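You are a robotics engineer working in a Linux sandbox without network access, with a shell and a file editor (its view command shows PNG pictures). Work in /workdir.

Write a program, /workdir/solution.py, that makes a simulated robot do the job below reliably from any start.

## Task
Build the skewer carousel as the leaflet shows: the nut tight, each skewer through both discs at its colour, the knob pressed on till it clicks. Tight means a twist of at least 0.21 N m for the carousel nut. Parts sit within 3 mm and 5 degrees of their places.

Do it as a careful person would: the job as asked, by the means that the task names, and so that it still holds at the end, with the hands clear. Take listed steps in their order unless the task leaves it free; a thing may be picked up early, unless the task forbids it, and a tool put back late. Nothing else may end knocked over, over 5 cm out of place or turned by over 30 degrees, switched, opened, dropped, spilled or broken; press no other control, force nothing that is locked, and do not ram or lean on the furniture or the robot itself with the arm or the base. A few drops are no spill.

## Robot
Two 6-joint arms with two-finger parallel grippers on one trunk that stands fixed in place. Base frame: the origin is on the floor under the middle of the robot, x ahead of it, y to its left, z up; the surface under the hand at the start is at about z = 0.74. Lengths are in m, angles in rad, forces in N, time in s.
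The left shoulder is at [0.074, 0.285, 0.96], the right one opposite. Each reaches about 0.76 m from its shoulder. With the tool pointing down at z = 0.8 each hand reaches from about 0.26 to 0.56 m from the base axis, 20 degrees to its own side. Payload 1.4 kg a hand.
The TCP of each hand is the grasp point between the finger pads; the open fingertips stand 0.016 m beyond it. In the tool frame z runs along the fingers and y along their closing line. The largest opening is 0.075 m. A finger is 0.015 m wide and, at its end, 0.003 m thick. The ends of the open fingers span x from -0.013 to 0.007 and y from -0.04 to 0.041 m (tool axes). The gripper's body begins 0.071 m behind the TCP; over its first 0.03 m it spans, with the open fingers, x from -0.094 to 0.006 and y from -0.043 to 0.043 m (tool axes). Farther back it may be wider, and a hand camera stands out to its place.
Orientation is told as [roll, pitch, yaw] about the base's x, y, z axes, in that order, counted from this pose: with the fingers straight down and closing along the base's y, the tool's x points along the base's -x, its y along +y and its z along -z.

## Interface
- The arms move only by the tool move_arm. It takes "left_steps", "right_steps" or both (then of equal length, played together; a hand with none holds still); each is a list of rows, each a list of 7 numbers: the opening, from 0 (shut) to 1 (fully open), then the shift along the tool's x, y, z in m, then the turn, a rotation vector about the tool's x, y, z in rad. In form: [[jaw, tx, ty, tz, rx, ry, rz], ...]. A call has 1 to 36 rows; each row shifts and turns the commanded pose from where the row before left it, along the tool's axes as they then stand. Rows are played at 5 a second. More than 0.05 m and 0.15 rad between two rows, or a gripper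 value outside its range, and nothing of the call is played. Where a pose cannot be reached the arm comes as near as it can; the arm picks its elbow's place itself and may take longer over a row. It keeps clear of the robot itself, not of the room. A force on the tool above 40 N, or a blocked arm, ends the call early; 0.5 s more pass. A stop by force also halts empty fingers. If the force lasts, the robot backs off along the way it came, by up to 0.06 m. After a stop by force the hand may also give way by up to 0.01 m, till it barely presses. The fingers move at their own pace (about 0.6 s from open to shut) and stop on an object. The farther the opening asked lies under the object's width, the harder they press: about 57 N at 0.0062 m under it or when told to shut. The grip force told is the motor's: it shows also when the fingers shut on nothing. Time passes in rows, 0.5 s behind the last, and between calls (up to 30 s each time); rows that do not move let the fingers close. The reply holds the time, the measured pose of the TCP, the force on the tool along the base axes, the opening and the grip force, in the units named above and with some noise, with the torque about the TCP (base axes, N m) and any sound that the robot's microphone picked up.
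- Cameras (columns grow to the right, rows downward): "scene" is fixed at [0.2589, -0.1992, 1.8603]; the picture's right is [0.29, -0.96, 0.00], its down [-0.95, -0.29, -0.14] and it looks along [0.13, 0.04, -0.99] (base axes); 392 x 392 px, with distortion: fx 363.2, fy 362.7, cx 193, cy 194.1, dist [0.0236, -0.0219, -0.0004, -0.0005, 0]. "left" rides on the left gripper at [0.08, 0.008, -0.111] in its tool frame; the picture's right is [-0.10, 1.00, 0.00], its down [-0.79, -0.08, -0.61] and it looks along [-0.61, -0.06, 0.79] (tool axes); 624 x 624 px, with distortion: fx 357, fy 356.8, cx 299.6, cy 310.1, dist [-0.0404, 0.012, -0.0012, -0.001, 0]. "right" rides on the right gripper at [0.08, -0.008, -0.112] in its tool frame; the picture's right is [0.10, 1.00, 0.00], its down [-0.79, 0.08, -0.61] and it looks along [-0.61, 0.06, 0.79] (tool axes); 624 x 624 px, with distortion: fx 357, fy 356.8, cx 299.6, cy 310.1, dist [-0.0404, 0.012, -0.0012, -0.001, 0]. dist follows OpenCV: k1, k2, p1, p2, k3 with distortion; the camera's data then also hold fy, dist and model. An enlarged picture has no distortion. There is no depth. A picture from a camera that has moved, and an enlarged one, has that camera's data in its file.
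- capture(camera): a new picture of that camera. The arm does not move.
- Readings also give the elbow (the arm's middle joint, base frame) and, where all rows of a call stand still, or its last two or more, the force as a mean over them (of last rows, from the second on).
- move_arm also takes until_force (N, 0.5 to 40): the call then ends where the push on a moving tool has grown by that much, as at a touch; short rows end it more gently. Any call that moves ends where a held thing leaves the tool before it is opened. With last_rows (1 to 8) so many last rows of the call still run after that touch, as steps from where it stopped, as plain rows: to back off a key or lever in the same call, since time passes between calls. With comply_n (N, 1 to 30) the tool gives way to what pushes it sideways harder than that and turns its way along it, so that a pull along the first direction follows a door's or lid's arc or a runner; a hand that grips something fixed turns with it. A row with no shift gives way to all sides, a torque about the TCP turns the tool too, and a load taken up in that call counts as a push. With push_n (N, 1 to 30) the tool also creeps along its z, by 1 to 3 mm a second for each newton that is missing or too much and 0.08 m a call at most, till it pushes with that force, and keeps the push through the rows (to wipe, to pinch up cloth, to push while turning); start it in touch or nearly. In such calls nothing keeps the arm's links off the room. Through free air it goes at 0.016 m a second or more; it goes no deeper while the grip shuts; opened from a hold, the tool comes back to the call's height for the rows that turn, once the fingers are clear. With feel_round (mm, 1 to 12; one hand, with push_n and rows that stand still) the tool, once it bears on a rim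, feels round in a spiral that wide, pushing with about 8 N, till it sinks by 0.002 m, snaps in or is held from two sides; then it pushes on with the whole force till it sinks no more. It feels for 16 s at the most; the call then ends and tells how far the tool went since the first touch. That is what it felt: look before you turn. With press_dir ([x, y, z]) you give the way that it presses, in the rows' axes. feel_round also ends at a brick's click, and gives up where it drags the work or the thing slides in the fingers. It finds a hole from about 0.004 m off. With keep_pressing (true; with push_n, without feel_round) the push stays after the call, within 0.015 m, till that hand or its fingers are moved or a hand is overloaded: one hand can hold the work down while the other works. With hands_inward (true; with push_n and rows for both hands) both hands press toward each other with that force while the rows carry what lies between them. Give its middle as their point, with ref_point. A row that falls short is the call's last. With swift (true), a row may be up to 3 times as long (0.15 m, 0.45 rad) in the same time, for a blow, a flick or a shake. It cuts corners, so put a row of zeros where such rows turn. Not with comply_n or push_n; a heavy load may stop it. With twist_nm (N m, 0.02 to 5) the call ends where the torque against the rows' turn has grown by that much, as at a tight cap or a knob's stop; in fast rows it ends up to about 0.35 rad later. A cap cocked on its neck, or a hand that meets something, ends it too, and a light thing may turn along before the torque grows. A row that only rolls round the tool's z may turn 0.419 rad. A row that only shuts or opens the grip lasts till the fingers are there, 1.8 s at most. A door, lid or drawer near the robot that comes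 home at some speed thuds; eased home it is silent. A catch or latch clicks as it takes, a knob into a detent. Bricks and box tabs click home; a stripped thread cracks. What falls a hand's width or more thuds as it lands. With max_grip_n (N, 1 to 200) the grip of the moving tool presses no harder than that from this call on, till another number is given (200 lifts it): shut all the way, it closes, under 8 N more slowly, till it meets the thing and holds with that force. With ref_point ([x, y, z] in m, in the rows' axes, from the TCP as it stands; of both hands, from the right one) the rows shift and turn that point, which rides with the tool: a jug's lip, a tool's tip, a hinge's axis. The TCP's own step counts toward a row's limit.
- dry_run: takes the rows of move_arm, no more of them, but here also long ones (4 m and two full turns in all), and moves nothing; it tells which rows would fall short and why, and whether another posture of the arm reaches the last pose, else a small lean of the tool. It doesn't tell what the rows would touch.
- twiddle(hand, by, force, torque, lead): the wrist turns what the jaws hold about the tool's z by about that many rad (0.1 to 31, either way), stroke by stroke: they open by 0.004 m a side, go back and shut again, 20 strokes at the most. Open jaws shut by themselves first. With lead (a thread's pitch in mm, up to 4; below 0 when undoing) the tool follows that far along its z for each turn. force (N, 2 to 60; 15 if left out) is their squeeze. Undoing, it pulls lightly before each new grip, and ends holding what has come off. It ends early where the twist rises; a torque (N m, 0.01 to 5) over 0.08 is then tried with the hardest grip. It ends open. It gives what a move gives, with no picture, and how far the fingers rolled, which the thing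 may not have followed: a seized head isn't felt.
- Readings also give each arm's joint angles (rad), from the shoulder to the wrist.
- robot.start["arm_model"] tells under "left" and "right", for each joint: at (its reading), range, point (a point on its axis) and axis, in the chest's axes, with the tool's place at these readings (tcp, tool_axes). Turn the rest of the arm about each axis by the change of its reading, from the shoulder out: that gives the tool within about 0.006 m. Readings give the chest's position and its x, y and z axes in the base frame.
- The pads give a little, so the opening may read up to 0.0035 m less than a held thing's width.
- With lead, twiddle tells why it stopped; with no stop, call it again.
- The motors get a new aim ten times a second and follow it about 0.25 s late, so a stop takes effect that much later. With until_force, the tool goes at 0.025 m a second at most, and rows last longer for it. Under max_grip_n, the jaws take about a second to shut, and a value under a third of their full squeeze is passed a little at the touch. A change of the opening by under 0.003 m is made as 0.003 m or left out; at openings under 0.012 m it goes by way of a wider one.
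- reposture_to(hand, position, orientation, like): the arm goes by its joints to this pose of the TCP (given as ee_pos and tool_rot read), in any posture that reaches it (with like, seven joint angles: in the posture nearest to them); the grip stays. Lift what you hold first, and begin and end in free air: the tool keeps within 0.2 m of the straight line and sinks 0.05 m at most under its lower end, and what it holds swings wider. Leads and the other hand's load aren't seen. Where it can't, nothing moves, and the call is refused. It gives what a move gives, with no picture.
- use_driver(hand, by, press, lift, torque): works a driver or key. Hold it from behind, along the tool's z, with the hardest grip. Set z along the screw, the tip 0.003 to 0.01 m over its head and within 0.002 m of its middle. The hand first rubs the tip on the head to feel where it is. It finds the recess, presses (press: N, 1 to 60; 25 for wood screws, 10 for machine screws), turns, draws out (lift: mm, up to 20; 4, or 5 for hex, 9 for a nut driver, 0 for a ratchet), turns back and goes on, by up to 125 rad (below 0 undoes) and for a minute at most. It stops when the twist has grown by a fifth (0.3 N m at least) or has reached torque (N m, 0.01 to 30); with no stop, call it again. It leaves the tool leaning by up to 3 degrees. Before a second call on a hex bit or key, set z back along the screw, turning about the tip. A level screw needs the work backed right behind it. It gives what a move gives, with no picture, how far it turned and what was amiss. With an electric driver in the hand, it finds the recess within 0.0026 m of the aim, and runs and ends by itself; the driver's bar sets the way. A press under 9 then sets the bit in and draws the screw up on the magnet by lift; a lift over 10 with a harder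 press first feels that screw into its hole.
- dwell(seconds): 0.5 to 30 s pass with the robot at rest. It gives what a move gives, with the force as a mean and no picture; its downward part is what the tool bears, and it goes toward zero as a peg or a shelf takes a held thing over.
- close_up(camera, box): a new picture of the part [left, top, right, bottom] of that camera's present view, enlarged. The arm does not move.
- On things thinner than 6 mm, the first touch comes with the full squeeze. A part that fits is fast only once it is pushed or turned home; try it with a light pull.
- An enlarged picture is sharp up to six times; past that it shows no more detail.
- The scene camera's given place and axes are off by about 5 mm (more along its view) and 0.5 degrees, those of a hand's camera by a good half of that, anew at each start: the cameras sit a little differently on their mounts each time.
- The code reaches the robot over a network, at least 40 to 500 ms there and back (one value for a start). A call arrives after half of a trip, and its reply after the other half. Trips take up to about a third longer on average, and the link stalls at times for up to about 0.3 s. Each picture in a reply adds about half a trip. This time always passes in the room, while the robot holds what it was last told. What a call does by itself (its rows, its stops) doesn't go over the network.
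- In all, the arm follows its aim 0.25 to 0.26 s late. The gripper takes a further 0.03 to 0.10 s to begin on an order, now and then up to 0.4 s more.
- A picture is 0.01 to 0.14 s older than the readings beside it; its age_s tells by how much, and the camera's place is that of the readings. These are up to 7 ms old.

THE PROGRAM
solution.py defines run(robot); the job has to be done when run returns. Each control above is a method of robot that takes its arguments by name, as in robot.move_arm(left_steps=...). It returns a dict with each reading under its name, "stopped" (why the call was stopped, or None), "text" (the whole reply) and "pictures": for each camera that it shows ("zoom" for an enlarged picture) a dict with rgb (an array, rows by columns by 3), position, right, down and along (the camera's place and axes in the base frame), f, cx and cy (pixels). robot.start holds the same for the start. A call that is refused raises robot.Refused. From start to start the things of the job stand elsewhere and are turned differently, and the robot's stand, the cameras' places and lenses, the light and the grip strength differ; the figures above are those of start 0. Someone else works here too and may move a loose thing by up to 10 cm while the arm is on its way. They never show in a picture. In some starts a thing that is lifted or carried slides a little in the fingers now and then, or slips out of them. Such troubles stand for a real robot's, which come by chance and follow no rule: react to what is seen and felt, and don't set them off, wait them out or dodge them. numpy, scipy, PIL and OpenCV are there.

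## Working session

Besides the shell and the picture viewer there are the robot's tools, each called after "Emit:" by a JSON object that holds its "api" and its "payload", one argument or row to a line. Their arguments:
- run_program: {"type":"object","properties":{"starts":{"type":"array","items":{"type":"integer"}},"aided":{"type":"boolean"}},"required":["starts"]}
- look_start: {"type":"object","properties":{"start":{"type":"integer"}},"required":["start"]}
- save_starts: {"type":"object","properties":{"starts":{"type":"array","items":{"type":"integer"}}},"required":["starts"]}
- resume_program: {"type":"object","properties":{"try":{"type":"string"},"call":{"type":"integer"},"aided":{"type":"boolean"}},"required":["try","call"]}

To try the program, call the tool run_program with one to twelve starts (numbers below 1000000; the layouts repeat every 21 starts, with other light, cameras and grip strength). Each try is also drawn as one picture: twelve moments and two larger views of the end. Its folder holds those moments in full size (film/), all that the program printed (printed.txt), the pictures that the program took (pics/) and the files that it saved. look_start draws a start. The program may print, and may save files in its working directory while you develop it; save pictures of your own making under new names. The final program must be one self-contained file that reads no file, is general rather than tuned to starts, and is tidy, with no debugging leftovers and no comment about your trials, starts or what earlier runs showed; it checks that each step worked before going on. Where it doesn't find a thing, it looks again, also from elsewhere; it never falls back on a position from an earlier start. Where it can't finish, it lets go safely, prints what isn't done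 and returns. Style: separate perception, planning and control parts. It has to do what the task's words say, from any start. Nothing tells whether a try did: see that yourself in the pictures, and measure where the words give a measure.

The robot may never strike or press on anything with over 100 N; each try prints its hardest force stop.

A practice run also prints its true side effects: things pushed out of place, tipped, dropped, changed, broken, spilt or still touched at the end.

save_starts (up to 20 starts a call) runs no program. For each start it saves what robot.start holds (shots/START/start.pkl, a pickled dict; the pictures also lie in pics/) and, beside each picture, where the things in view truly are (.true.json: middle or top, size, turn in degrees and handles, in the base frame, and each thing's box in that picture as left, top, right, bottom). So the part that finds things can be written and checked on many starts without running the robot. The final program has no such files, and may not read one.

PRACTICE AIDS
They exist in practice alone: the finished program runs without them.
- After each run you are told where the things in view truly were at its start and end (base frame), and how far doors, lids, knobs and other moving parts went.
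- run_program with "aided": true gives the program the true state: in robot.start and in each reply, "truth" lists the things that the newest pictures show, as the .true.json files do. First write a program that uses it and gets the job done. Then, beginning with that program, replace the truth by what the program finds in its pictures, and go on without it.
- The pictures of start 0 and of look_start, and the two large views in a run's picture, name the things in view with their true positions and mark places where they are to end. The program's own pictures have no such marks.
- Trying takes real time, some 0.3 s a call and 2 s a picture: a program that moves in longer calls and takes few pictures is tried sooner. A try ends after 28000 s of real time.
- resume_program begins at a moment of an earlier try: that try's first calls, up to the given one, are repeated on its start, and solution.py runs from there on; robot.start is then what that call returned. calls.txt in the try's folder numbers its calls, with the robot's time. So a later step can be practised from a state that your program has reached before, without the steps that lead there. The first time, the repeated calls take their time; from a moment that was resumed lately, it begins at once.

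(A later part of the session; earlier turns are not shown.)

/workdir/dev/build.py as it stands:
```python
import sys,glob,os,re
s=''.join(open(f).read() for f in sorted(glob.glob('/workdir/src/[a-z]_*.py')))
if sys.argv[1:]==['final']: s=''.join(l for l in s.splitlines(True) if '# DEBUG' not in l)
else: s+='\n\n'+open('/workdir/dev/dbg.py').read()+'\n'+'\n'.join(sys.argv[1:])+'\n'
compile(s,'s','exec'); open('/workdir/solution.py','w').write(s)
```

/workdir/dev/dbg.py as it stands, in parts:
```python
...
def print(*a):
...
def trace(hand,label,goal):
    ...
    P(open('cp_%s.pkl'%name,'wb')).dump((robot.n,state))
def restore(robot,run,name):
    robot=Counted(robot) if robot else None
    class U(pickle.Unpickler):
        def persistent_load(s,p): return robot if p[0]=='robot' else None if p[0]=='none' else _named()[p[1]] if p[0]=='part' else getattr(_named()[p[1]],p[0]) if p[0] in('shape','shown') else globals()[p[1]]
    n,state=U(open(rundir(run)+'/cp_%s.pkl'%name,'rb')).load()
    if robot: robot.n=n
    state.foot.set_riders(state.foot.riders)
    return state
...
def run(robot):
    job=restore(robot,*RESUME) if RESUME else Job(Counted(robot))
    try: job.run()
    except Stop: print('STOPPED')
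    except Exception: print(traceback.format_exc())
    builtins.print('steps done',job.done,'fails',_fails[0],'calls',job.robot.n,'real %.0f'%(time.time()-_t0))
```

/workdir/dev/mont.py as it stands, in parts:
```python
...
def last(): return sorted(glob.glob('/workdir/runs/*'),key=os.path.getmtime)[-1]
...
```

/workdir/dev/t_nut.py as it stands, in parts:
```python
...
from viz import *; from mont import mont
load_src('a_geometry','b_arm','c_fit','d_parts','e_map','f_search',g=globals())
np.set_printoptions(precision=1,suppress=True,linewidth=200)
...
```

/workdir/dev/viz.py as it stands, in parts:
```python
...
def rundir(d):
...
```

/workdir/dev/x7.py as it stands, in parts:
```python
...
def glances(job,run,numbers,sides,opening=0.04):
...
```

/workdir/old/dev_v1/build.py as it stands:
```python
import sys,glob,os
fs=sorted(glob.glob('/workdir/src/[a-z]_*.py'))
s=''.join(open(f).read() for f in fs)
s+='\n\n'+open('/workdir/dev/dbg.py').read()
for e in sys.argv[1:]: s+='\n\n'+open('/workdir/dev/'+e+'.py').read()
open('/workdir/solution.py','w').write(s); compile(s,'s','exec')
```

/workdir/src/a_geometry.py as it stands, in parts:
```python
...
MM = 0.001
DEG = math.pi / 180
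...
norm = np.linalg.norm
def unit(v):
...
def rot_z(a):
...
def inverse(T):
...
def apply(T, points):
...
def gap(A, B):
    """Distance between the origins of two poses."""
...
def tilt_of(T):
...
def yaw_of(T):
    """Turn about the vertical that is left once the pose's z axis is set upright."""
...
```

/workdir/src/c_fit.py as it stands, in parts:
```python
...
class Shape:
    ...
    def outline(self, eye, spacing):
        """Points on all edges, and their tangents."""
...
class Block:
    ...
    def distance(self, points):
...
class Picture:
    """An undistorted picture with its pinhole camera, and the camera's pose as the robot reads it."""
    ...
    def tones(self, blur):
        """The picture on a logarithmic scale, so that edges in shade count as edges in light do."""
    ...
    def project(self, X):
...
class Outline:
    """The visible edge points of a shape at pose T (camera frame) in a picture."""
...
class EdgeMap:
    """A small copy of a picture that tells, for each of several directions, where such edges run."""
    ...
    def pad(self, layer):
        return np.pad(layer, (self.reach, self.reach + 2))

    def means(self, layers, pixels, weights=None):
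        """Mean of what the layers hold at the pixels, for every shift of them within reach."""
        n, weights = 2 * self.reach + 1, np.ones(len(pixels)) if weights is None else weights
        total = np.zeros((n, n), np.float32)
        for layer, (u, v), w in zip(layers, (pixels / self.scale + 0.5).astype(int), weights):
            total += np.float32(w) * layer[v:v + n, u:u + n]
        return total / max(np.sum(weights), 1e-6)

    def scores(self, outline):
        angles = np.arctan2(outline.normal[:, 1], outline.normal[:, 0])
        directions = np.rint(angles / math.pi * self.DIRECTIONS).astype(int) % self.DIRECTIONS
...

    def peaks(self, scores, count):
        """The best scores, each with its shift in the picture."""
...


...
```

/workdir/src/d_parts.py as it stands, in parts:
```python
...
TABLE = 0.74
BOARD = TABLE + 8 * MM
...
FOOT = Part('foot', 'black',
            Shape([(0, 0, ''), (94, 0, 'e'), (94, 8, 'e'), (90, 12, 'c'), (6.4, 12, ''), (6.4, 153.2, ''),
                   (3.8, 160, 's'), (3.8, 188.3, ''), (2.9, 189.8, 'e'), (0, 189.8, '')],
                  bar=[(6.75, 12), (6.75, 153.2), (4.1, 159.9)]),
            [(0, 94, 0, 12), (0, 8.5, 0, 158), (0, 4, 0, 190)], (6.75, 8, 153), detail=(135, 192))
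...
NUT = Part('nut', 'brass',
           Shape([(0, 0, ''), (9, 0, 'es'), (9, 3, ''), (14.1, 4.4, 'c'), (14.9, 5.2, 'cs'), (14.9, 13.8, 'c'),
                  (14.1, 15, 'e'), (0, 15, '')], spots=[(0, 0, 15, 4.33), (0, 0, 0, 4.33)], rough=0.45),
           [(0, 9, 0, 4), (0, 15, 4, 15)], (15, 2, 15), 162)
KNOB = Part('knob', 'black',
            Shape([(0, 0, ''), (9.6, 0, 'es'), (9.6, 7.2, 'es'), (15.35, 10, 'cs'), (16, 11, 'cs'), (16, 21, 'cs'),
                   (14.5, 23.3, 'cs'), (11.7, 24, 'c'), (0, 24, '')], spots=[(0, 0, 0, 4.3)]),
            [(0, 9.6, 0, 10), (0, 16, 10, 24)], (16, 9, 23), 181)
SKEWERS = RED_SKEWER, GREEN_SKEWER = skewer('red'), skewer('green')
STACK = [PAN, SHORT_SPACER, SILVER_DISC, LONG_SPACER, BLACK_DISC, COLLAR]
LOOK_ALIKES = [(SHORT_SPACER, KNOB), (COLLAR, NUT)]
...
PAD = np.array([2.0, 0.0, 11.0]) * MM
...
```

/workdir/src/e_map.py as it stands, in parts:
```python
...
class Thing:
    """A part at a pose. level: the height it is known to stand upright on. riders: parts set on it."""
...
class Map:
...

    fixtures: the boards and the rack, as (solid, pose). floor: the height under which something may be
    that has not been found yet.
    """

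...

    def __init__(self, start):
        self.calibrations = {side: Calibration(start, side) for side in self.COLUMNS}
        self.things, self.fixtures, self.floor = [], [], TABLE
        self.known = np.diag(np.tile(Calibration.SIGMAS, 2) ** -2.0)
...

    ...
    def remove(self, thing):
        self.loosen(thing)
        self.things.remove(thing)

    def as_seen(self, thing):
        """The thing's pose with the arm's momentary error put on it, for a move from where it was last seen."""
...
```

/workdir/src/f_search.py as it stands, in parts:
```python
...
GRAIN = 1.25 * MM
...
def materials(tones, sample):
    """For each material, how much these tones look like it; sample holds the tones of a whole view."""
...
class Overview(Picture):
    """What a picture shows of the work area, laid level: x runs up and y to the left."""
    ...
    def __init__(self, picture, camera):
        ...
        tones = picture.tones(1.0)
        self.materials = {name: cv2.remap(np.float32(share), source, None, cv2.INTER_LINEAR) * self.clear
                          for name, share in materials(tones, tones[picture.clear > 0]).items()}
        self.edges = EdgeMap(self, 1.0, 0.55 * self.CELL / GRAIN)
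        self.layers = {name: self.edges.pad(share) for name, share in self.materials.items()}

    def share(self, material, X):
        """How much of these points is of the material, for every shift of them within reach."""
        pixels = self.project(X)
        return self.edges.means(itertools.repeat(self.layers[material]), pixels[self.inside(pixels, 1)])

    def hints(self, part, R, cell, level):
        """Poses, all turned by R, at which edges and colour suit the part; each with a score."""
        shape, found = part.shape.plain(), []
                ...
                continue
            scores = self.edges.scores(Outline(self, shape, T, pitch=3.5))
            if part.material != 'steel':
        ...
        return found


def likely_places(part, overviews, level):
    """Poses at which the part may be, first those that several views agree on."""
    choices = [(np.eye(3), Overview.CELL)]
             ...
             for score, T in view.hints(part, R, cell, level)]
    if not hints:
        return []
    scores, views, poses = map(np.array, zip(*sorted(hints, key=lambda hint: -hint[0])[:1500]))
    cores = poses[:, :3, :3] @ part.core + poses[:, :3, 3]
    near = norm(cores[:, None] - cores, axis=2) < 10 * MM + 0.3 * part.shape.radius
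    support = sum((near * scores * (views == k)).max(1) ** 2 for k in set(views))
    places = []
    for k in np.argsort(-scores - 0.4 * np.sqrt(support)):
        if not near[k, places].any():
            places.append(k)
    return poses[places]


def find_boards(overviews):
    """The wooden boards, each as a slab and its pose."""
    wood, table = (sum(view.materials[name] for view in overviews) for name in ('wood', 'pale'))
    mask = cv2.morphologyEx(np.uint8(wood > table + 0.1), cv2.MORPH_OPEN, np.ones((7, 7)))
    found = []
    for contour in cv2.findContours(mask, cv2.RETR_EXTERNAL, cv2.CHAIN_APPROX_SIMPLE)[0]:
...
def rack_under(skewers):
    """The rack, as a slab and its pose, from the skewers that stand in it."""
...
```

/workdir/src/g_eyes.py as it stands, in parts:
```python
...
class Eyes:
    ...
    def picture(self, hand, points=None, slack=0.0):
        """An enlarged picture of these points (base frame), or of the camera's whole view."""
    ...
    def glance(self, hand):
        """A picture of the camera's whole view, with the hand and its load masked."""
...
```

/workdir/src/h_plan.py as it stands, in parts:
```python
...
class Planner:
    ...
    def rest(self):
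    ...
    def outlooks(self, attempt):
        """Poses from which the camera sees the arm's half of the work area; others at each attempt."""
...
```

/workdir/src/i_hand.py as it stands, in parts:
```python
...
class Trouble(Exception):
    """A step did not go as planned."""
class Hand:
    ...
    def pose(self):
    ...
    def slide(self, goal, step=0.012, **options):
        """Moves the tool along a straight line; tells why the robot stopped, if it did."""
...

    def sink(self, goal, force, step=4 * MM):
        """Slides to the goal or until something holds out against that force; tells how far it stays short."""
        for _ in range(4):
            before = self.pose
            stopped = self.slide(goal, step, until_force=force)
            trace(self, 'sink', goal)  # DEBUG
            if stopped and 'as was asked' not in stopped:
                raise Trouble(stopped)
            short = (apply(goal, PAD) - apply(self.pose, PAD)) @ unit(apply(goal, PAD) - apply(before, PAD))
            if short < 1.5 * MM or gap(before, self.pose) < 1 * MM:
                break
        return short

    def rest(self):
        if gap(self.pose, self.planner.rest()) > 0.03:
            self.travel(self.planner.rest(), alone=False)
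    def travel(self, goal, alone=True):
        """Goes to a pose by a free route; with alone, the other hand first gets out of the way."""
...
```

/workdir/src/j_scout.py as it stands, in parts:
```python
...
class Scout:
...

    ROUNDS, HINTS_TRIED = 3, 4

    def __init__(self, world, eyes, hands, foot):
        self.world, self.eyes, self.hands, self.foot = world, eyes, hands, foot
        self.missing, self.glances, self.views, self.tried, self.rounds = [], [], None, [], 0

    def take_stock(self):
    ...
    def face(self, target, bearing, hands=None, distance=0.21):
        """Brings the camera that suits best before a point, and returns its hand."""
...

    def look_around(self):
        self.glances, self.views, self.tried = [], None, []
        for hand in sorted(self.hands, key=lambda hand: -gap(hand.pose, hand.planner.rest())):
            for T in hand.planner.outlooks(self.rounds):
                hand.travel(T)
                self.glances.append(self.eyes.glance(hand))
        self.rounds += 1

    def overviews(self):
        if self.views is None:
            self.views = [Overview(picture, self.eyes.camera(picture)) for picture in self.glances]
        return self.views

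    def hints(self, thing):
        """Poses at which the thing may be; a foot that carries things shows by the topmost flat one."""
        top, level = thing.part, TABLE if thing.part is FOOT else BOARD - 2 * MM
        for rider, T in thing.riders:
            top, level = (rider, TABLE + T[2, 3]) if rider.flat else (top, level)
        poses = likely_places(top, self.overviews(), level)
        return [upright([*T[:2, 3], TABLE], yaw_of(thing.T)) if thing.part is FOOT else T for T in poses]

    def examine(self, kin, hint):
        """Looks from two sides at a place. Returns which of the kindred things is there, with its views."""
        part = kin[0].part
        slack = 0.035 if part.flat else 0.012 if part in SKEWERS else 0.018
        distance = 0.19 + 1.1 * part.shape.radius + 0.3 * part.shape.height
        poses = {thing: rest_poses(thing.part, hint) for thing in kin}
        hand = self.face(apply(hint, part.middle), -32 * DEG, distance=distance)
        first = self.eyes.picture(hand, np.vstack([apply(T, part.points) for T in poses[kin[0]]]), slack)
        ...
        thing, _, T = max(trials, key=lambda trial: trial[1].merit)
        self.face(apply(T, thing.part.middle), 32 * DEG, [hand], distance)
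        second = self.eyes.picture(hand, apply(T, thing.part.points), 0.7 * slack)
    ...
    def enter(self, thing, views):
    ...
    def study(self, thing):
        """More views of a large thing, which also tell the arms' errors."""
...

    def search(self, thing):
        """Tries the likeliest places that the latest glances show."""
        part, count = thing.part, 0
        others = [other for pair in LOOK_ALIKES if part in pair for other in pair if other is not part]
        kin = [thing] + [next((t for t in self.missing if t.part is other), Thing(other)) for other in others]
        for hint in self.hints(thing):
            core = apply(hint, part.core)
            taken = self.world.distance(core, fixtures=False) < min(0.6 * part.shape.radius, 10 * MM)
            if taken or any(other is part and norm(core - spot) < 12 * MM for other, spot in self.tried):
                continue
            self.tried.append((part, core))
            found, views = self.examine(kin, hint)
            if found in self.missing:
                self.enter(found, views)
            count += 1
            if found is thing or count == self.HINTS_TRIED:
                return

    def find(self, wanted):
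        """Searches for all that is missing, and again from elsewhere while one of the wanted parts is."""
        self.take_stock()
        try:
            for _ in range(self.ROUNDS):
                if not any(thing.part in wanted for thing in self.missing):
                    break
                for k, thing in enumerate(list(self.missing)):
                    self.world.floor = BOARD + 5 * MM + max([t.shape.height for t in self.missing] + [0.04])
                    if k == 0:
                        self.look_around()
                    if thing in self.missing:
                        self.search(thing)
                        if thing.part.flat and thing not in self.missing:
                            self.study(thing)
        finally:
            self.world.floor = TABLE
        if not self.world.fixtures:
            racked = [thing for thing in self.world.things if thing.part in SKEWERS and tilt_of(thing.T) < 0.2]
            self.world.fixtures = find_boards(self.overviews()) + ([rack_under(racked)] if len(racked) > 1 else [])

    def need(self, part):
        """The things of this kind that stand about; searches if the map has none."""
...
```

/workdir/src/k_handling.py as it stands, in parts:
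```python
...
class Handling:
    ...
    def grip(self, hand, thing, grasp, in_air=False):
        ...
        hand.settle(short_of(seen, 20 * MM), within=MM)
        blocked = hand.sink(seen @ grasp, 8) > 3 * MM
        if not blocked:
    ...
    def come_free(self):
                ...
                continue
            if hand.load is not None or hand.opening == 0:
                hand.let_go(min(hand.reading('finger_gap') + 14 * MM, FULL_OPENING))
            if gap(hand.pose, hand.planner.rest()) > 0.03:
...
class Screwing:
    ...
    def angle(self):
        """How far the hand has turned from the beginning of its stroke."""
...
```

View /workdir/pics/m.png

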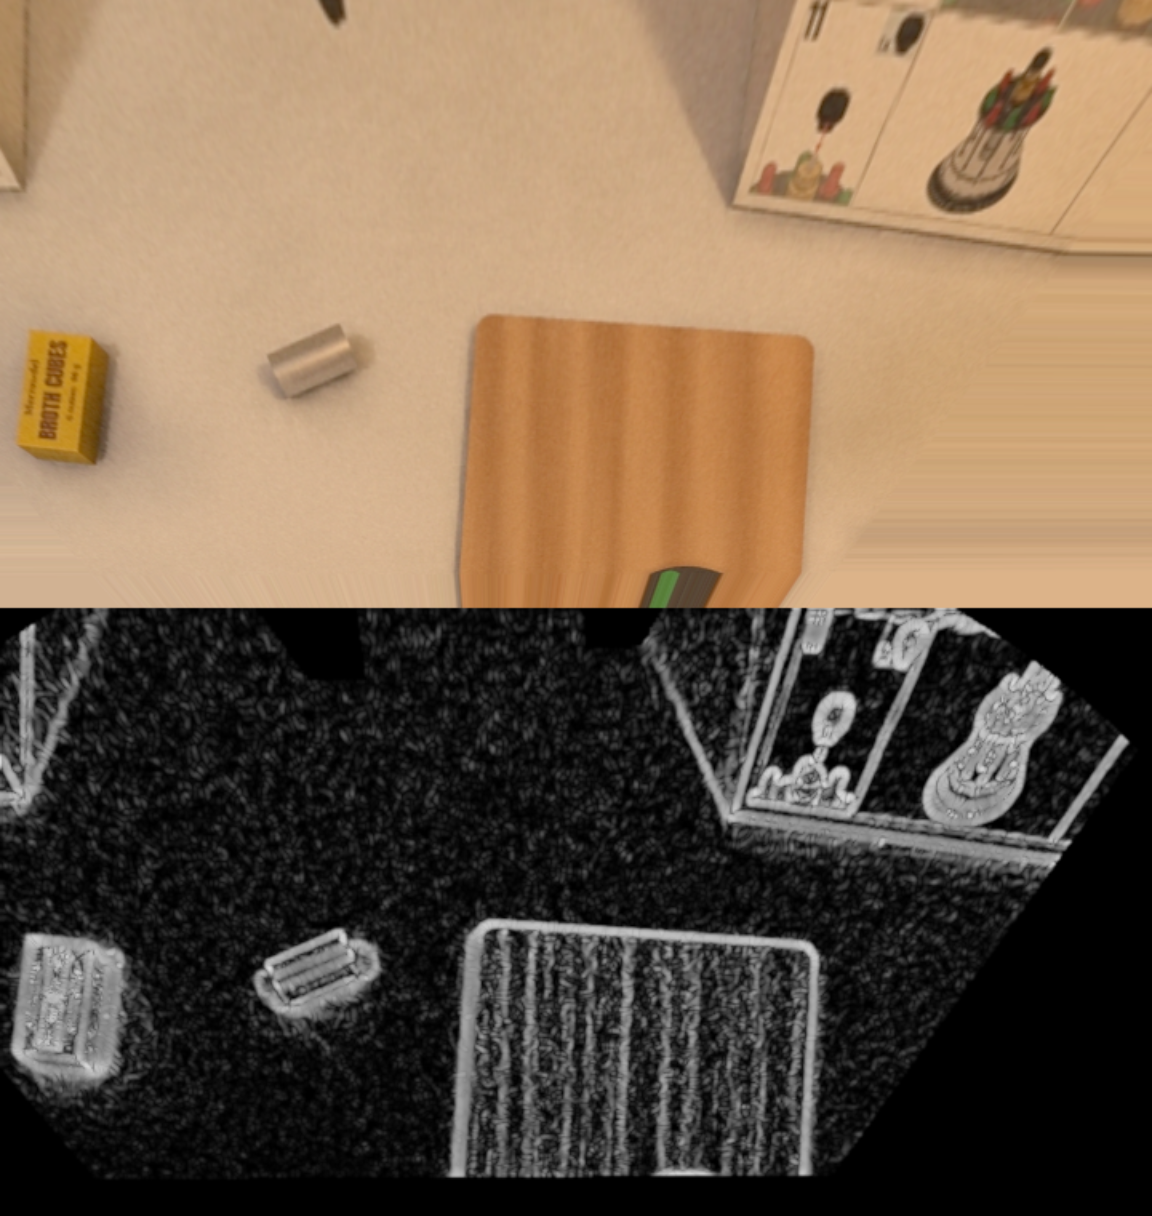

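```bash
cd /workdir; cat > dev/ed.py <<'E'
def sub(f,a,b,n=1):
    f='/workdir/src/'+f+'.py' if '/' not in f else f
    s=open(f).read(); assert s.count(a)>=1,(f,a); assert n!=1 or s.count(a)==1,(f,'many',a); open(f,'w').write(s.replace(a,b))
def between(f,a,b,new):
    f='/workdir/src/'+f+'.py'; s=open(f).read(); i=s.index(a); j=s.index(b,i) if b else len(s); open(f,'w').write(s[:i]+new+s[j:])
E
cd dev; python3 - <<'E'
from ed import *
sub('c_fit',"""        return np.pad(layer, (self.reach, self.reach + 2))
""","""        \"\"\"A layer in whole hundredths, with a rim for the shifts.\"\"\"
        return np.pad(np.int8(np.rint(100 * layer)), (self.reach, self.reach + 2))
""")
sub('c_fit',"return total / max(np.sum(weights), 1e-6)","return total / max(100 * np.sum(weights), 1e-6)")
between('c_fit',"    def scores(self, outline):","    def peaks",'''    def scores(self, outline, balanced=False):
        """How well the outline lies on edges, for every shift; balanced asks for edges both ways."""
        angles = np.arctan2(outline.normal[:, 1], outline.normal[:, 0])
        directions = np.rint(angles / math.pi * self.DIRECTIONS).astype(int) % self.DIRECTIONS
        main = np.cos(2 * angles - np.angle(outline.weight @ np.exp(2j * angles))) > 0
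        a, b = (self.means([self.layers[k] for k in directions[group]], outline.pixels[group], outline.weight[group])
                for group in (main, ~main))
        mean = b + (a - b) * (outline.weight @ main / max(outline.weight.sum(), 1e-6))
        return np.minimum(mean, 1.15 * np.sqrt(a.clip(0) * b.clip(0))) if balanced else mean

''')
sub('f_search',"""        self.materials = {name: cv2.remap(np.float32(share), source, None, cv2.INTER_LINEAR) * self.clear
                          for name, share in materials(tones, tones[picture.clear > 0]).items()}
        self.edges = EdgeMap(self, 1.0, 0.55 * self.CELL / GRAIN)
        self.layers = {name: self.edges.pad(share) for name, share in self.materials.items()}
""","""        self.edges = EdgeMap(self, 1.0, 0.55 * self.CELL / GRAIN)
        self.layers = {name: self.edges.pad(cv2.remap(np.float32(share), source, None, cv2.INTER_LINEAR) * self.clear)
                       for name, share in materials(tones, tones[picture.clear > 0]).items()}
        self._tones.clear()

    def sees(self, points):
        \"\"\"Which of these points (base frame) are in view.\"\"\"
        u, v = np.int32(self.project(apply(inverse(self.camera), points)).clip(0, self.size - 1)).T
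        return self.clear[v, u] > 0
""")
sub('f_search',"self.edges.scores(Outline(self, shape, T, pitch=3.5))","self.edges.scores(Outline(self, shape, T, pitch=3.5), part not in SKEWERS)")
sub('f_search','''"""Poses at which the part may be, first those that several views agree on."""''','''"""Poses at which the part may be, and their ranks: highest where all views of the place agree."""''')
between('f_search',"    if not hints:\n","def find_boards",'''    if not hints:
        return np.zeros((0, 4, 4)), np.zeros(0)
    scores, views, poses = map(np.array, zip(*sorted(hints, key=lambda hint: -hint[0])[:1500]))
    cores = poses[:, :3, :3] @ part.core + poses[:, :3, 3]
    near = norm(cores[:, None] - cores, axis=2) < 10 * MM + 0.3 * part.shape.radius
    support = np.array([(near * scores * (views == k)).max(1) for k in range(len(overviews))])
    seen = (support > 0) | [view.sees(cores) for view in overviews]
    ranks, places = scores + 0.5 * support.sum(0) / (seen.sum(0) + 0.5), []
    for k in np.argsort(-ranks):
        if not near[k, places].any():
            places.append(k)
    return poses[places], ranks[places]


''')
sub('f_search',"""    wood, table = (sum(view.materials[name] for view in overviews) for name in ('wood', 'pale'))
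    mask = cv2.morphologyEx(np.uint8(wood > table + 0.1), cv2.MORPH_OPEN, np.ones((7, 7)))
""","""    rim = overviews[0].edges.reach
    wood, table = (sum(np.int32(view.layers[name][rim:, rim:]) for view in overviews) for name in ('wood', 'pale'))
    mask = cv2.morphologyEx(np.uint8(wood > table + 10), cv2.MORPH_OPEN, np.ones((7, 7)))
""")
E
cat > t_search.py <<'E'
from t_nut import *
import resource
def evaluate(name,O,TR,parts):
    out=[]
    for part in parts:
        P,ranks=likely_places(part,O,TABLE if part is FOOT else BOARD-2*MM); w=part.name.split()
        T=[t for t in TR if w[0] in t['name'] and w[-1] in t['name']]
        others=[t for t in TR if t not in T and 'board' not in t['name'] and 'rack' not in t['name'] and any(k in t['name'] for k in('foot','pan','disc','skewer'))]
        if not T: continue
        d=np.array([min(norm((apply(X,part.middle)-t['centre'])[:2]) for t in T) for X in P]); ok=d<(0.035 if part.flat else .025)
        free=np.array([part.flat or all(norm((apply(X,part.middle)-t['centre'])[:2])>t['size'][0]/2+.008 for t in others) for X in P])
        n=min(len(T),4); idx=np.flatnonzero(ok)
        if len(idx)<n: out.append('%s MISS'%w[0]); continue
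        k=idx[n-1]; false=(~ok&free)
        out.append('%s %d (%.2f/%.2f)'%(w[0][:5],false[:k].sum(),ranks[k],ranks[false].max(initial=0)))
    print(name,' '.join(out),flush=True)
for f in sys.argv[1:]:
    G,TR=pickle.load(open(rundir(f)+'/glances.pkl','rb')); O=[]
    for g in G:
        p=Picture.__new__(Picture); p.__dict__.update(g); p._tones={}; O.append(Overview(p,p.guess))
    t0=time.time(); evaluate(f,O,TR,[FOOT]+STACK+[NUT,KNOB,RED_SKEWER,GREEN_SKEWER]); print('   boards',len(find_boards(O)),'%.0fs'%(time.time()-t0),resource.getrusage(0).ru_maxrss//1000)
E
python3 t_search.py 029_start11 029_start18 029_start2 029_start25 029_start36 030_start15 & python3 t_search.py 030_start3 031_start0 032_start30 032_start67 032_start78; wait
```

```text
030_start3 foot 0 (1.26/0.75) drip 0 (0.65/0.41) short 0 (1.43/1.21) silve 0 (0.82/0.62) long 0 (1.24/0.87) black 0 (1.30/0.80) brass 0 (1.30/1.01) nut 0 (1.35/1.08) red 0 (0.90/0.85) green 2 (0.87/0.97)
   boards 2 15s 454
031_start0 foot 0 (1.31/0.78) drip 0 (0.74/0.38) short 0 (1.34/1.33) silve 0 (0.76/0.72) long 0 (1.27/0.86) black 0 (1.42/0.96) brass 0 (1.38/1.21) nut 0 (1.41/1.24) red 0 (0.98/0.97) green 0 (1.02/0.89)
   boards 2 12s 504
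032_start30 foot 0 (1.29/0.86) drip 0 (0.62/0.43) short 1 (1.01/1.39) silve 0 (0.78/0.67) long 0 (1.28/0.80) black 0 (1.27/0.92) brass 0 (1.24/1.12) nut 0 (1.43/1.11) red 0 (0.97/0.70) green 0 (1.01/0.95)
   boards 2 14s 504
032_start67 foot 0 (1.34/0.67) drip 0 (0.76/0.41) short 0 (1.44/1.39) silve 0 (0.74/0.73) long 0 (1.00/0.90) black 0 (1.46/0.83) brass 0 (1.33/0.96) nut 0 (1.36/1.05) red 2 (0.95/0.99) green 0 (0.96/0.96)
   boards 2 17s 504
032_start78 foot 0 (1.28/0.77) drip 0 (0.75/0.44) short 0 (1.35/1.03) silve 0 (0.83/0.71) long 0 (1.11/0.88) black 0 (1.28/0.82) brass 0 (1.36/1.14) nut 0 (1.41/1.19) red 0 (0.96/0.88) green 0 (0.98/0.96)
   boards 2 17s 504Traceback (most recent call last):
  File "/workdir/dev/t_search.py", line 20, in <module>
    p=Picture.__new__(Picture); p.__dict__.update(g); p._tones={}; O.append(Overview(p,p.guess))
                                                                            ~~~~~~~~^^^^^^^^^^^
  File "f_search", line 61, in __init__
AttributeError: 'Picture' object has no attribute 'clear'
```

```bash
cd /workdir/dev; python3 - <<'E'
from ed import *
between('j_scout',"    def look_around(self):","    def overviews",'''    def look_around(self):
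        self.glances, self.views = [], None
        for hand in sorted(self.hands, key=lambda hand: -gap(hand.pose, hand.planner.rest())):
            for T in hand.planner.outlooks(self.rounds):
                hand.travel(T)
                self.glances.append(self.eyes.glance(hand))
        self.rounds += 1

    def look_near(self, place):
        self.glances, self.views, hands = [], None, None
        for bearing in (-30 * DEG, 0, 30 * DEG):
            hands = [self.face(np.r_[place[:2], BOARD], bearing, hands, 0.3)]
            self.glances.append(self.eyes.glance(hands[0]))

''')
between('j_scout',"    def hints(self, thing):","    def examine",'''    def hints(self, thing):
        """Poses at which the thing may be, and their ranks; a foot that carries things shows by the topmost flat one."""
        top, level = thing.part, TABLE if thing.part is FOOT else BOARD - 2 * MM
        for rider, T in thing.riders:
            top, level = (rider, TABLE + T[2, 3]) if rider.flat else (top, level)
        poses, ranks = likely_places(top, self.overviews(), level)
        if thing.part is FOOT:
            poses[:, :3, :3], poses[:, 2, 3] = rot_z(yaw_of(thing.T)), TABLE
        if thing.part in self.world.traces:
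            ranks = ranks + 0.25 * (norm((poses[:, :3, 3] - self.world.traces[thing.part])[:, :2], axis=1) < 0.15)
        return poses, ranks

''')
sub('j_scout',"def examine(self, kin, hint):","def examine(self, kin, hint, bearings):")
sub('j_scout',"apply(hint, part.middle), -32 * DEG, distance","apply(hint, part.middle), bearings[0] * DEG, distance")
sub('j_scout',"thing.part.middle), 32 * DEG, [hand]","thing.part.middle), bearings[1] * DEG, [hand]")
sub('j_scout',"    ROUNDS, HINTS_TRIED = 3, 4\n","    ROUNDS, HINTS_TRIED = 3, 4\n    BEARINGS = [(-32, 32), (45, -10), (-45, 10)]\n")
sub('j_scout',"self.tried, self.rounds","self.in_vain, self.rounds")
between('j_scout',"    def search(self, thing):","    def need",'''    def search(self, thing):
        """Tries the likeliest places that the latest glances show; one that was tried in vain ranks lower."""
        part = thing.part
        others = [other for pair in LOOK_ALIKES if part in pair for other in pair if other is not part]
        kin = [thing] + [next((t for t in self.missing if t.part is other), Thing(other)) for other in others]
        poses, ranks = self.hints(thing)
        cores = poses[:, :3, :3] @ part.core + poses[:, :3, 3]
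        for _ in range(self.HINTS_TRIED):
            free = self.world.distance(cores, fixtures=False) > min(0.6 * part.shape.radius, 10 * MM)
            if thing not in self.missing or not free.any():
                return
            spots = np.reshape([spot for other, spot in self.in_vain if other is part], (-1, 3))
            tries = (norm(cores[:, None] - spots, axis=2) < 25 * MM).sum(1)
            k = np.where(free, ranks - 0.25 * tries, -np.inf).argmax()
            self.in_vain.append((part, cores[k]))
            found, views = self.examine(kin, poses[k], self.BEARINGS[tries[k] % 3])
            if found in self.missing:
                self.in_vain.pop()
                self.enter(found, views)

    def find(self, wanted):
        """Searches for all that is missing, and again from elsewhere while one of the wanted parts is."""
        self.take_stock()
        try:
            for round_ in range(self.ROUNDS):
                if not any(thing.part in wanted for thing in self.missing):
                    break
                near = round_ != 1 and wanted[0] in self.world.traces
                things = [thing for thing in self.missing if thing.part is wanted[0] or not near]
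                for k, thing in enumerate(things):
                    self.world.floor = BOARD + 5 * MM + max([t.shape.height for t in self.missing] + [0.04])
                    if k == 0:
                        self.look_near(self.world.traces[wanted[0]]) if near else self.look_around()
                    if thing in self.missing:
                        self.search(thing)
                        if thing.part.flat and thing not in self.missing:
                            self.study(thing)
        finally:
            self.world.floor = TABLE
        if not self.world.fixtures:
            racked = [thing for thing in self.world.things if thing.part in SKEWERS and tilt_of(thing.T) < 0.2]
            self.world.fixtures = find_boards(self.overviews()) + ([rack_under(racked)] if len(racked) > 1 else [])
        self.views = None

''')
sub('e_map',"""    that has not been found yet.
""","""    that has not been found yet. traces: where each part that has left the map was last.
""")
sub('e_map',"self.things, self.fixtures, self.floor = [], [], TABLE","self.things, self.fixtures, self.floor, self.traces = [], [], TABLE, {}")
sub('e_map',"""        self.things.remove(thing)
""","""        self.things.remove(thing)
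        self.traces[thing.part] = thing.T[:3, 3]
""")
between('i_hand',"    def sink(self","    def rest",'''    def sink(self, goal, force, step=4 * MM):
        """Slides to the goal or until something holds out against that force; tells how far it stays short.
        The joints' own friction can stop it too, so it goes on with more force as long as that gets it on."""
        way, short = unit(apply(goal, PAD) - apply(self.pose, PAD)), np.inf
        for k in range(7):
            stopped = self.slide(goal, step, until_force=force + 3 * min(k, 3))
            trace(self, 'sink', goal)  # DEBUG
            if stopped and 'as was asked' not in stopped:
                raise Trouble(stopped)
            before, short = short, (apply(goal, PAD) - apply(self.pose, PAD)) @ way
            if short < 1.5 * MM or before - short < 0.7 * MM:
                break
        return short

''')
sub('k_handling',"hand.sink(seen @ grasp, 8) > 3 * MM","hand.sink(seen @ grasp, 11) > 3 * MM")
sub('k_handling',"""            if hand.load is not None or hand.opening == 0:
""","""            if hand.load is not None:
                self.world.traces[hand.load] = hand.pose[:3, 3]
            if hand.load is not None or hand.opening == 0:
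""")
sub('/workdir/dev/dbg.py',"'real %.0f'%(time.time()-_t0))\n","'real %.0f cpu %.0f MB %.0f'%(time.time()-_t0,time.process_time(),__import__('resource').getrusage(0).ru_maxrss/1000))\n")
E
cd ..; python3 dev/build.py MAX_FAILS=6
```

```text
(no output)
```

Emit:
{"api": "run_program", "payload": {
  "starts": [43,67,32,33],
  "aided": true
}}

```text
start 43: the program ran to its end; ended at 1406 s after 689 calls; force stops 0; side effects: none; picture: runs/033_start43/film.png
truly, at the start (base frame, m): carousel foot middle [0.459, -0.022, 0.835], turned -177.0 degrees; drip pan middle [0.352, -0.272, 0.758], turned -104.0 degrees; short spacer middle [0.444, 0.395, 0.756], turned 172.0 degrees; silver skewer disc middle [0.532, 0.218, 0.758], turned -89.0 degrees; long spacer middle [0.508, 0.336, 0.778], turned -56.0 degrees; black skewer disc middle [0.366, 0.214, 0.758], turned -89.0 degrees; brass collar middle [0.368, 0.404, 0.753], turned 22.0 degrees; red skewer middle [0.349, -0.397, 0.809], turned -88.0 degrees; green skewer middle [0.421, -0.395, 0.809], turned -88.0 degrees; red skewer middle [0.385, -0.396, 0.809], turned -88.0 degrees; green skewer middle [0.529, -0.392, 0.809], turned -88.0 degrees; red skewer middle [0.457, -0.394, 0.809], turned -88.0 degrees; green skewer middle [0.565, -0.391, 0.809], turned -88.0 degrees; red skewer middle [0.493, -0.393, 0.809], turned -88.0 degrees; green skewer middle [0.601, -0.39, 0.809], turned -88.0 degrees; carousel nut middle [0.595, -0.211, 0.755], turned -72.0 degrees
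truly, at the end (base frame, m): carousel foot middle [0.362, 0.017, 0.835], turned 177.0 degrees; drip pan middle [0.362, 0.017, 0.762], turned -93.0 degrees; short spacer middle [0.362, 0.017, 0.78], turned 87.0 degrees; silver skewer disc middle [0.362, 0.017, 0.798], turned -93.0 degrees; long spacer middle [0.362, 0.017, 0.838], turned -93.0 degrees; black skewer disc middle [0.362, 0.017, 0.878], turned -93.0 degrees; brass collar middle [0.362, 0.017, 0.895], turned -93.0 degrees; red skewer middle [0.349, -0.397, 0.809], turned -88.0 degrees; green skewer middle [0.421, -0.395, 0.809], turned -88.0 degrees; red skewer middle [0.628, 0.079, 0.745], turned 139.0 degrees; green skewer middle [0.529, -0.392, 0.809], turned -88.0 degrees; red skewer middle [0.457, -0.394, 0.809], turned -88.0 degrees; green skewer middle [0.565, -0.391, 0.809], turned -88.0 degrees; red skewer middle [0.493, -0.393, 0.809], turned -88.0 degrees; green skewer middle [0.601, -0.39, 0.809], turned -88.0 degrees; carousel nut middle [0.362, 0.017, 0.909], turned -69.0 degrees
steps done 10 fails 6 calls 689 real 981 cpu 96 MB 514

start 67: the program ran to its end; ended at 505 s after 237 calls; force stops 0; side effects: none; picture: runs/033_start67/film.png
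truly, at the start (base frame, m): carousel foot middle [0.476, -0.012, 0.835], turned -86.0 degrees; drip pan middle [0.394, -0.255, 0.758], turned -85.0 degrees; short spacer middle [0.477, 0.34, 0.756], turned -90.0 degrees; silver skewer disc middle [0.544, 0.207, 0.758], turned -94.0 degrees; long spacer middle [0.591, 0.428, 0.754], turned 177.0 degrees; black skewer disc middle [0.359, 0.222, 0.758], turned 58.0 degrees; brass collar middle [0.327, 0.371, 0.755], turned 137.0 degrees; red skewer middle [0.342, -0.407, 0.809], turned -86.0 degrees; green skewer middle [0.414, -0.401, 0.809], turned -85.0 degrees; red skewer middle [0.378, -0.404, 0.809], turned -85.0 degrees; green skewer middle [0.522, -0.393, 0.809], turned -85.0 degrees; red skewer middle [0.45, -0.398, 0.809], turned -85.0 degrees; green skewer middle [0.558, -0.39, 0.809], turned -85.0 degrees; red skewer middle [0.486, -0.395, 0.809], turned -85.0 degrees; green skewer middle [0.594, -0.387, 0.809], turned -85.0 degrees; carousel nut middle [0.598, -0.181, 0.755], turned 2.0 degrees
truly, at the end (base frame, m): carousel foot middle [0.4, -0.008, 0.835], turned -87.0 degrees; drip pan middle [0.4, -0.008, 0.762], turned -86.0 degrees; short spacer middle [0.4, -0.008, 0.78], turned -177.0 degrees; silver skewer disc middle [0.544, 0.207, 0.758], turned -94.0 degrees; long spacer middle [0.591, 0.428, 0.754], turned 177.0 degrees; black skewer disc middle [0.359, 0.222, 0.758], turned 58.0 degrees; brass collar middle [0.327, 0.371, 0.755], turned 137.0 degrees; red skewer middle [0.342, -0.407, 0.809], turned -86.0 degrees; green skewer middle [0.414, -0.401, 0.809], turned -85.0 degrees; red skewer middle [0.378, -0.404, 0.809], turned -85.0 degrees; green skewer middle [0.522, -0.393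, 0.809], turned -85.0 degrees; red skewer middle [0.45, -0.398, 0.809], turned -85.0 degrees; green skewer middle [0.558, -0.39, 0.809], turned -85.0 degrees; red skewer middle [0.486, -0.395, 0.809], turned -85.0 degrees; green skewer middle [0.594, -0.387, 0.809], turned -85.0 degrees; carousel nut middle [0.598, -0.181, 0.755], turned 2.0 degrees
steps done 3 fails 6 calls 237 real 345 cpu 74 MB 535

start 32: the program ran to its end; ended at 462 s after 202 calls; force stops 0; side effects: none; picture: runs/033_start32/film.png
truly, at the start (base frame, m): carousel foot middle [0.43, -0.02, 0.835], turned -89.0 degrees; drip pan middle [0.3, -0.247, 0.758], turned -88.0 degrees; short spacer middle [0.408, 0.376, 0.756], turned -76.0 degrees; silver skewer disc middle [0.475, 0.229, 0.758], turned -91.0 degrees; long spacer middle [0.485, 0.398, 0.778], turned -61.0 degrees; black skewer disc middle [0.308, 0.247, 0.758], turned 9.0 degrees; brass collar middle [0.266, 0.4, 0.755], turned 41.0 degrees; red skewer middle [0.29, -0.379, 0.809], turned -90.0 degrees; green skewer middle [0.362, -0.379, 0.809], turned -90.0 degrees; red skewer middle [0.326, -0.379, 0.809], turned -90.0 degrees; green skewer middle [0.47, -0.379, 0.809], turned -90.0 degrees; red skewer middle [0.398, -0.379, 0.809], turned -90.0 degrees; green skewer middle [0.506, -0.379, 0.809], turned -90.0 degrees; red skewer middle [0.434, -0.379, 0.809], turned -90.0 degrees; green skewer middle [0.542, -0.379, 0.809], turned -90.0 degrees; carousel nut middle [0.585, -0.186, 0.749], turned 112.0 degrees
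truly, at the end (base frame, m): carousel foot middle [0.404, -0.006, 0.835], turned -92.0 degrees; drip pan middle [0.405, -0.006, 0.762], turned -91.0 degrees; short spacer middle [0.408, 0.376, 0.756], turned -76.0 degrees; silver skewer disc middle [0.475, 0.229, 0.758], turned -91.0 degrees; long spacer middle [0.485, 0.398, 0.778], turned -61.0 degrees; black skewer disc middle [0.308, 0.247, 0.758], turned 9.0 degrees; brass collar middle [0.266, 0.4, 0.755], turned 41.0 degrees; red skewer middle [0.29, -0.379, 0.809], turned -90.0 degrees; green skewer middle [0.362, -0.379, 0.809], turned -90.0 degrees; red skewer middle [0.326, -0.379, 0.809], turned -90.0 degrees; green skewer middle [0.47, -0.379, 0.809], turned -90.0 degrees; red skewer middle [0.398, -0.379, 0.809], turned -90.0 degrees; green skewer middle [0.506, -0.379, 0.809], turned -90.0 degrees; red skewer middle [0.434, -0.379, 0.809], turned -90.0 degrees; green skewer middle [0.542, -0.379, 0.809], turned -90.0 degrees; carousel nut middle [0.585, -0.186, 0.749], turned 112.0 degrees
steps done 1 fails 6 calls 202 real 313 cpu 69 MB 527

start 33: the program ran to its end; ended at 1458 s after 802 calls; force stops 0; side effects: none; picture: runs/033_start33/film.png
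truly, at the start (base frame, m): carousel foot middle [0.408, -0.012, 0.835], turned -87.0 degrees; drip pan middle [0.281, -0.279, 0.758], turned 65.0 degrees; short spacer middle [0.28, 0.395, 0.754], turned -169.0 degrees; silver skewer disc middle [0.498, 0.204, 0.758], turned -90.0 degrees; long spacer middle [0.568, 0.373, 0.778], turned -122.0 degrees; black skewer disc middle [0.332, 0.204, 0.758], turned -90.0 degrees; brass collar middle [0.443, 0.397, 0.753], turned 21.0 degrees; red skewer middle [0.283, -0.409, 0.809], turned -90.0 degrees; green skewer middle [0.355, -0.41, 0.809], turned -90.0 degrees; red skewer middle [0.319, -0.409, 0.809], turned -90.0 degrees; green skewer middle [0.463, -0.41, 0.809], turned -90.0 degrees; red skewer middle [0.391, -0.41, 0.809], turned -90.0 degrees; green skewer middle [0.499, -0.41, 0.809], turned -90.0 degrees; red skewer middle [0.427, -0.41, 0.809], turned -90.0 degrees; green skewer middle [0.535, -0.41, 0.809], turned -90.0 degrees; carousel nut middle [0.617, -0.253, 0.747], turned 102.0 degrees
truly, at the end (base frame, m): carousel foot middle [0.408, -0.012, 0.835], turned -87.0 degrees; drip pan middle [0.409, -0.012, 0.762], turned 93.0 degrees; silver skewer disc middle [0.408, -0.012, 0.798], turned -87.0 degrees; long spacer middle [0.408, -0.012, 0.838], turned -178.0 degrees; black skewer disc middle [0.408, -0.012, 0.878], turned -88.0 degrees; brass collar middle [0.409, -0.012, 0.895], turned -88.0 degrees; red skewer middle [0.352, -0.014, 0.833], turned -14.0 degrees; green skewer middle [0.367, 0.025, 0.833], turned -30.0 degrees; red skewer middle [0.407, 0.044, 0.833], turned -44.0 degrees; green skewer middle [0.37, -0.054, 0.833], turned -30.0 degrees; red skewer middle [0.41, -0.069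, 0.833], turned -32.0 degrees; green skewer middle [0.449, -0.052, 0.833], turned -44.0 degrees; red skewer middle [0.464, -0.011, 0.833], turned -44.0 degrees; green skewer middle [0.446, 0.028, 0.833], turned -44.0 degrees; carousel nut middle [0.408, -0.012, 0.909], turned 113.0 degrees; lifting knob middle [0.408, -0.012, 0.933], turned -94.0 degrees
steps done 19 fails 0 calls 802 real 1065 cpu 110 MB 514
```

```bash
cd /workdir; cat > dev/tr.sh <<'E'
for d in /workdir/runs/$1*; do echo "== $(basename $d) $(tail -1 $d/printed.txt) blocks $(grep -c BLOCKED $d/log.txt)"; grep -A1 "Trouble\|HEARD\|TEXT\|Traceback\|HANDOVER" $d/log.txt | grep "Trouble\|at call\|HEARD\|TEXT\|Traceback\|HANDOVER" | cut -c1-${2:-170} | uniq; done
E
bash dev/tr.sh 033; awk '/DONE 3 /{f=1} f' runs/033_start67/log.txt | cut -c1-170 | head -24;  awk '/DONE 1 /{f=1} f' runs/033_start32/log.txt | cut -c1-170 | tail -32
```

```text
== 033_start32 steps done 1 fails 6 calls 202 real 313 cpu 69 MB 527 blocks 0
   HEARD thud at call 178 t=430
Trouble at "put the drip pan on": the arm fell short
   at call 182 travel < rest < travel < face < inspect < confirm < install < attempt
Trouble at "put the drip pan on": the arm fell short
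   at call 186 travel < rest < travel < face < inspect < confirm < install < attempt
Trouble at "put the drip pan on": the arm fell short
   at call 190 travel < rest < travel < face < inspect < confirm < install < attempt
Trouble at "put the drip pan on": the arm fell short
   at call 194 travel < rest < travel < face < inspect < confirm < install < attempt
Trouble at "put the drip pan on": the arm fell short
   at call 198 travel < rest < travel < face < inspect < confirm < install < attempt
Trouble at "put the drip pan on": the arm fell short
   at call 202 travel < rest < travel < face < inspect < confirm < install < attempt
== 033_start33 steps done 19 fails 0 calls 802 real 1065 cpu 110 MB 514 blocks 1
   HEARD snap at call 796 t=1446
== 033_start43 steps done 10 fails 6 calls 689 real 981 cpu 96 MB 514 blocks 8
Trouble at "put the silver disc on": the silver disc sits too high
   at call 250 confirm < install < attempt
pick silver disc left HANDOVER cost 0.3 lean 45 at [388.4  -6.6 886.7] tilt 5
Trouble at "put the silver disc on": the foot is not where it was
   at call 272 sight < put_in < install < attempt
   HEARD thud, thud at call 672 t=1373
Trouble at "put red skewer 1 in": the arm fell short
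   at call 677 travel < rest < travel < face < inspect < confirm < install < attempt
   TEXT call 680 right hand out of reach, approached as far as the arm can: row 1 (row 1: the arm would meet the robot's body; short by 0.01 m and 0.0 rad)
Trouble at "put red skewer 1 in": the arm fell short
   at call 681 travel < rest < travel < face < inspect < confirm < install < attempt
   TEXT call 683 right hand out of reach, approached as far as the arm can: row 3 (row 3: the arm would meet the robot's body; short by 0.008 m and 0.017 rad)
   TEXT call 684 right hand out of reach, approached as far as the arm can: row 1 (row 1: the arm would meet the robot's body; short by 0.016 m and 0.0 rad)
Trouble at "put red skewer 1 in": the arm fell short
   at call 685 travel < rest < travel < face < inspect < confirm < install < attempt
   TEXT call 688 right hand out of reach, approached as far as the arm can: row 2 (row 2: the arm would meet the robot's body; short by 0.013 m and 0.0 rad)
Trouble at "put red skewer 1 in": the arm fell short
   at call 689 travel < rest < travel < face < inspect < confirm < install < attempt
== 033_start67 steps done 3 fails 6 calls 237 real 345 cpu 74 MB 535 blocks 0
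Trouble at "put the silver disc on": the arm fell short
   at call 217 travel < grip < pick_up < install < attempt
Trouble at "put the silver disc on": the arm fell short
   at call 221 travel < grip < pick_up < install < attempt
Trouble at "put the silver disc on": the arm fell short
   at call 225 travel < grip < pick_up < install < attempt
Trouble at "put the silver disc on": the arm fell short
   at call 229 travel < grip < pick_up < install < attempt
Trouble at "put the silver disc on": the arm fell short
   at call 233 travel < grip < pick_up < install < attempt
Trouble at "put the silver disc on": the arm fell short
   at call 237 travel < grip < pick_up < install < attempt
DONE 3 put the short spacer on call 216 t=480 real 334
pick silver disc left direct cost 0.4 lean 50 at [534.7 209.8 745.9] tilt 1
    c217 l travel off [  6.  -17.6  -9.5] rot 3.1 F [-1.5  0.3  1.2] Mz -0.01 gap 44.4
Trouble at "put the silver disc on": the arm fell short
   at call 217 travel < grip < pick_up < install < attempt
pick silver disc left direct cost 0.4 lean 50 at [534.7 209.8 745.9] tilt 1
    c221 l travel off [  7.6 -18.3  -7.8] rot 3.8 F [-4.4 -0.4  1.1] Mz -0.03 gap 44.4
Trouble at "put the silver disc on": the arm fell short
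   at call 221 travel < grip < pick_up < install < attempt
pick silver disc left direct cost 0.4 lean 50 at [534.7 209.8 745.9] tilt 1
    c225 l travel off [  7.3 -18.5  -8.5] rot 3.8 F [-3.9  1.2  1.3] Mz -0.01 gap 44.4
Trouble at "put the silver disc on": the arm fell short
   at call 225 travel < grip < pick_up < install < attempt
pick silver disc left direct cost 0.4 lean 50 at [534.7 209.8 745.9] tilt 1
    c229 l travel off [  6.7 -17.9  -7.8] rot 3.6 F [-3.5  1.2  0.6] Mz 0.02 gap 44.4
Trouble at "put the silver disc on": the arm fell short
   at call 229 travel < grip < pick_up < install < attempt
pick silver disc left direct cost 0.4 lean 50 at [534.7 209.8 745.9] tilt 1
    c233 l travel off [  7.5 -18.4  -7.8] rot 3.8 F [-3.5 -0.5  0.9] Mz 0.02 gap 44.4
Trouble at "put the silver disc on": the arm fell short
   at call 233 travel < grip < pick_up < install < attempt
pick silver disc left direct cost 0.4 lean 50 at [534.7 209.8 745.9] tilt 1
    c237 l travel off [  6.5 -18.6  -7.4] rot 4.0 F [-2.5  0.5  0.3] Mz -0.02 gap 44.4
Trouble at "put the silver disc on": the arm fell short
    c168 l sink off [ 0.2 -2.2 10.1] rot 1.0 F [-1.1  1.6  0.9] Mz 0.04 gap 30.6 STOP
    c169 l sink off [-0.5 -2.8  9.4] rot 0.9 F [-2.5  2.  -0.9] Mz -0.02 gap 30.6 STOP
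    c170 l sink off [ 0.2 -2.1  6.2] rot 0.7 F [-4.6  4.9 12.4] Mz 0.13 gap 30.9
    c171 l sink off [ 1.9 -4.   5.3] rot 1.4 F [-7.5  7.1 14.6] Mz 0.18 gap 30.9
    c172 l sink off [ 2.5 -4.1  4.2] rot 1.6 F [-7.8  7.  16.6] Mz 0.10 gap 30.6
    c173 l sink off [ 2.1 -3.5  3.4] rot 1.1 F [-10.1   6.5  17.2] Mz 0.29 gap 30.6
    c174 l sink off [ 2.1 -3.3  3.3] rot 1.1 F [-4.3  3.5 18.2] Mz 0.21 gap 30.6
    c175 l sink off [ 1.8 -6.5 89.9] rot 2.4 F [-7.   7.7  7.4] Mz 0.10 gap 30.6 STOP
    c176 l sink off [ 1.5 -6.8 90.6] rot 2.6 F [-2.5  4.   1.5] Mz 0.03 gap 30.6 STOP
release at 149.7 planned 59.0 seat 12.0
   HEARD thud at call 178 t=430
  [68 c180 l] look foot 0.61 tilt 0.6 err [-8.9 -4.3  0.2] yaw 0.8 true tilt 0
  [69 c181 l] rider drip pan 0.00 tilt 0.1 err [-9.7 -3.9  0.1] yaw -0.8 true tilt 0 change [0. 0. 0.] [0. 0. 0.]
    c182 l travel off [ 10.   -4.2 -41. ] rot 7.2 F [0.4 2.2 0.4] Mz 0.00 gap 45.6
Trouble at "put the drip pan on": the arm fell short
   at call 182 travel < rest < travel < face < inspect < confirm < install < attempt
    c186 l travel off [  8.5  -5.6 -40.6] rot 7.6 F [1.  3.2 2.4] Mz 0.02 gap 45.6
Trouble at "put the drip pan on": the arm fell short
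   at call 186 travel < rest < travel < face < inspect < confirm < install < attempt
    c190 l travel off [  9.1  -5.  -40.1] rot 7.5 F [0.3 1.9 1.4] Mz -0.04 gap 45.6
Trouble at "put the drip pan on": the arm fell short
   at call 190 travel < rest < travel < face < inspect < confirm < install < attempt
    c194 l travel off [  9.   -4.8 -41.3] rot 7.3 F [-0.2  1.   0.8] Mz -0.04 gap 45.6
Trouble at "put the drip pan on": the arm fell short
   at call 194 travel < rest < travel < face < inspect < confirm < install < attempt
    c198 l travel off [  9.1  -4.8 -40.4] rot 7.5 F [1.4 3.3 0.9] Mz -0.01 gap 45.6
Trouble at "put the drip pan on": the arm fell short
   at call 198 travel < rest < travel < face < inspect < confirm < install < attempt
    c202 l travel off [  9.4  -5.8 -40.7] rot 7.5 F [-0.1  2.4  2.4] Mz -0.01 gap 45.6
Trouble at "put the drip pan on": the arm fell short
   at call 202 travel < rest < travel < face < inspect < confirm < install < attempt
STOPPED
```

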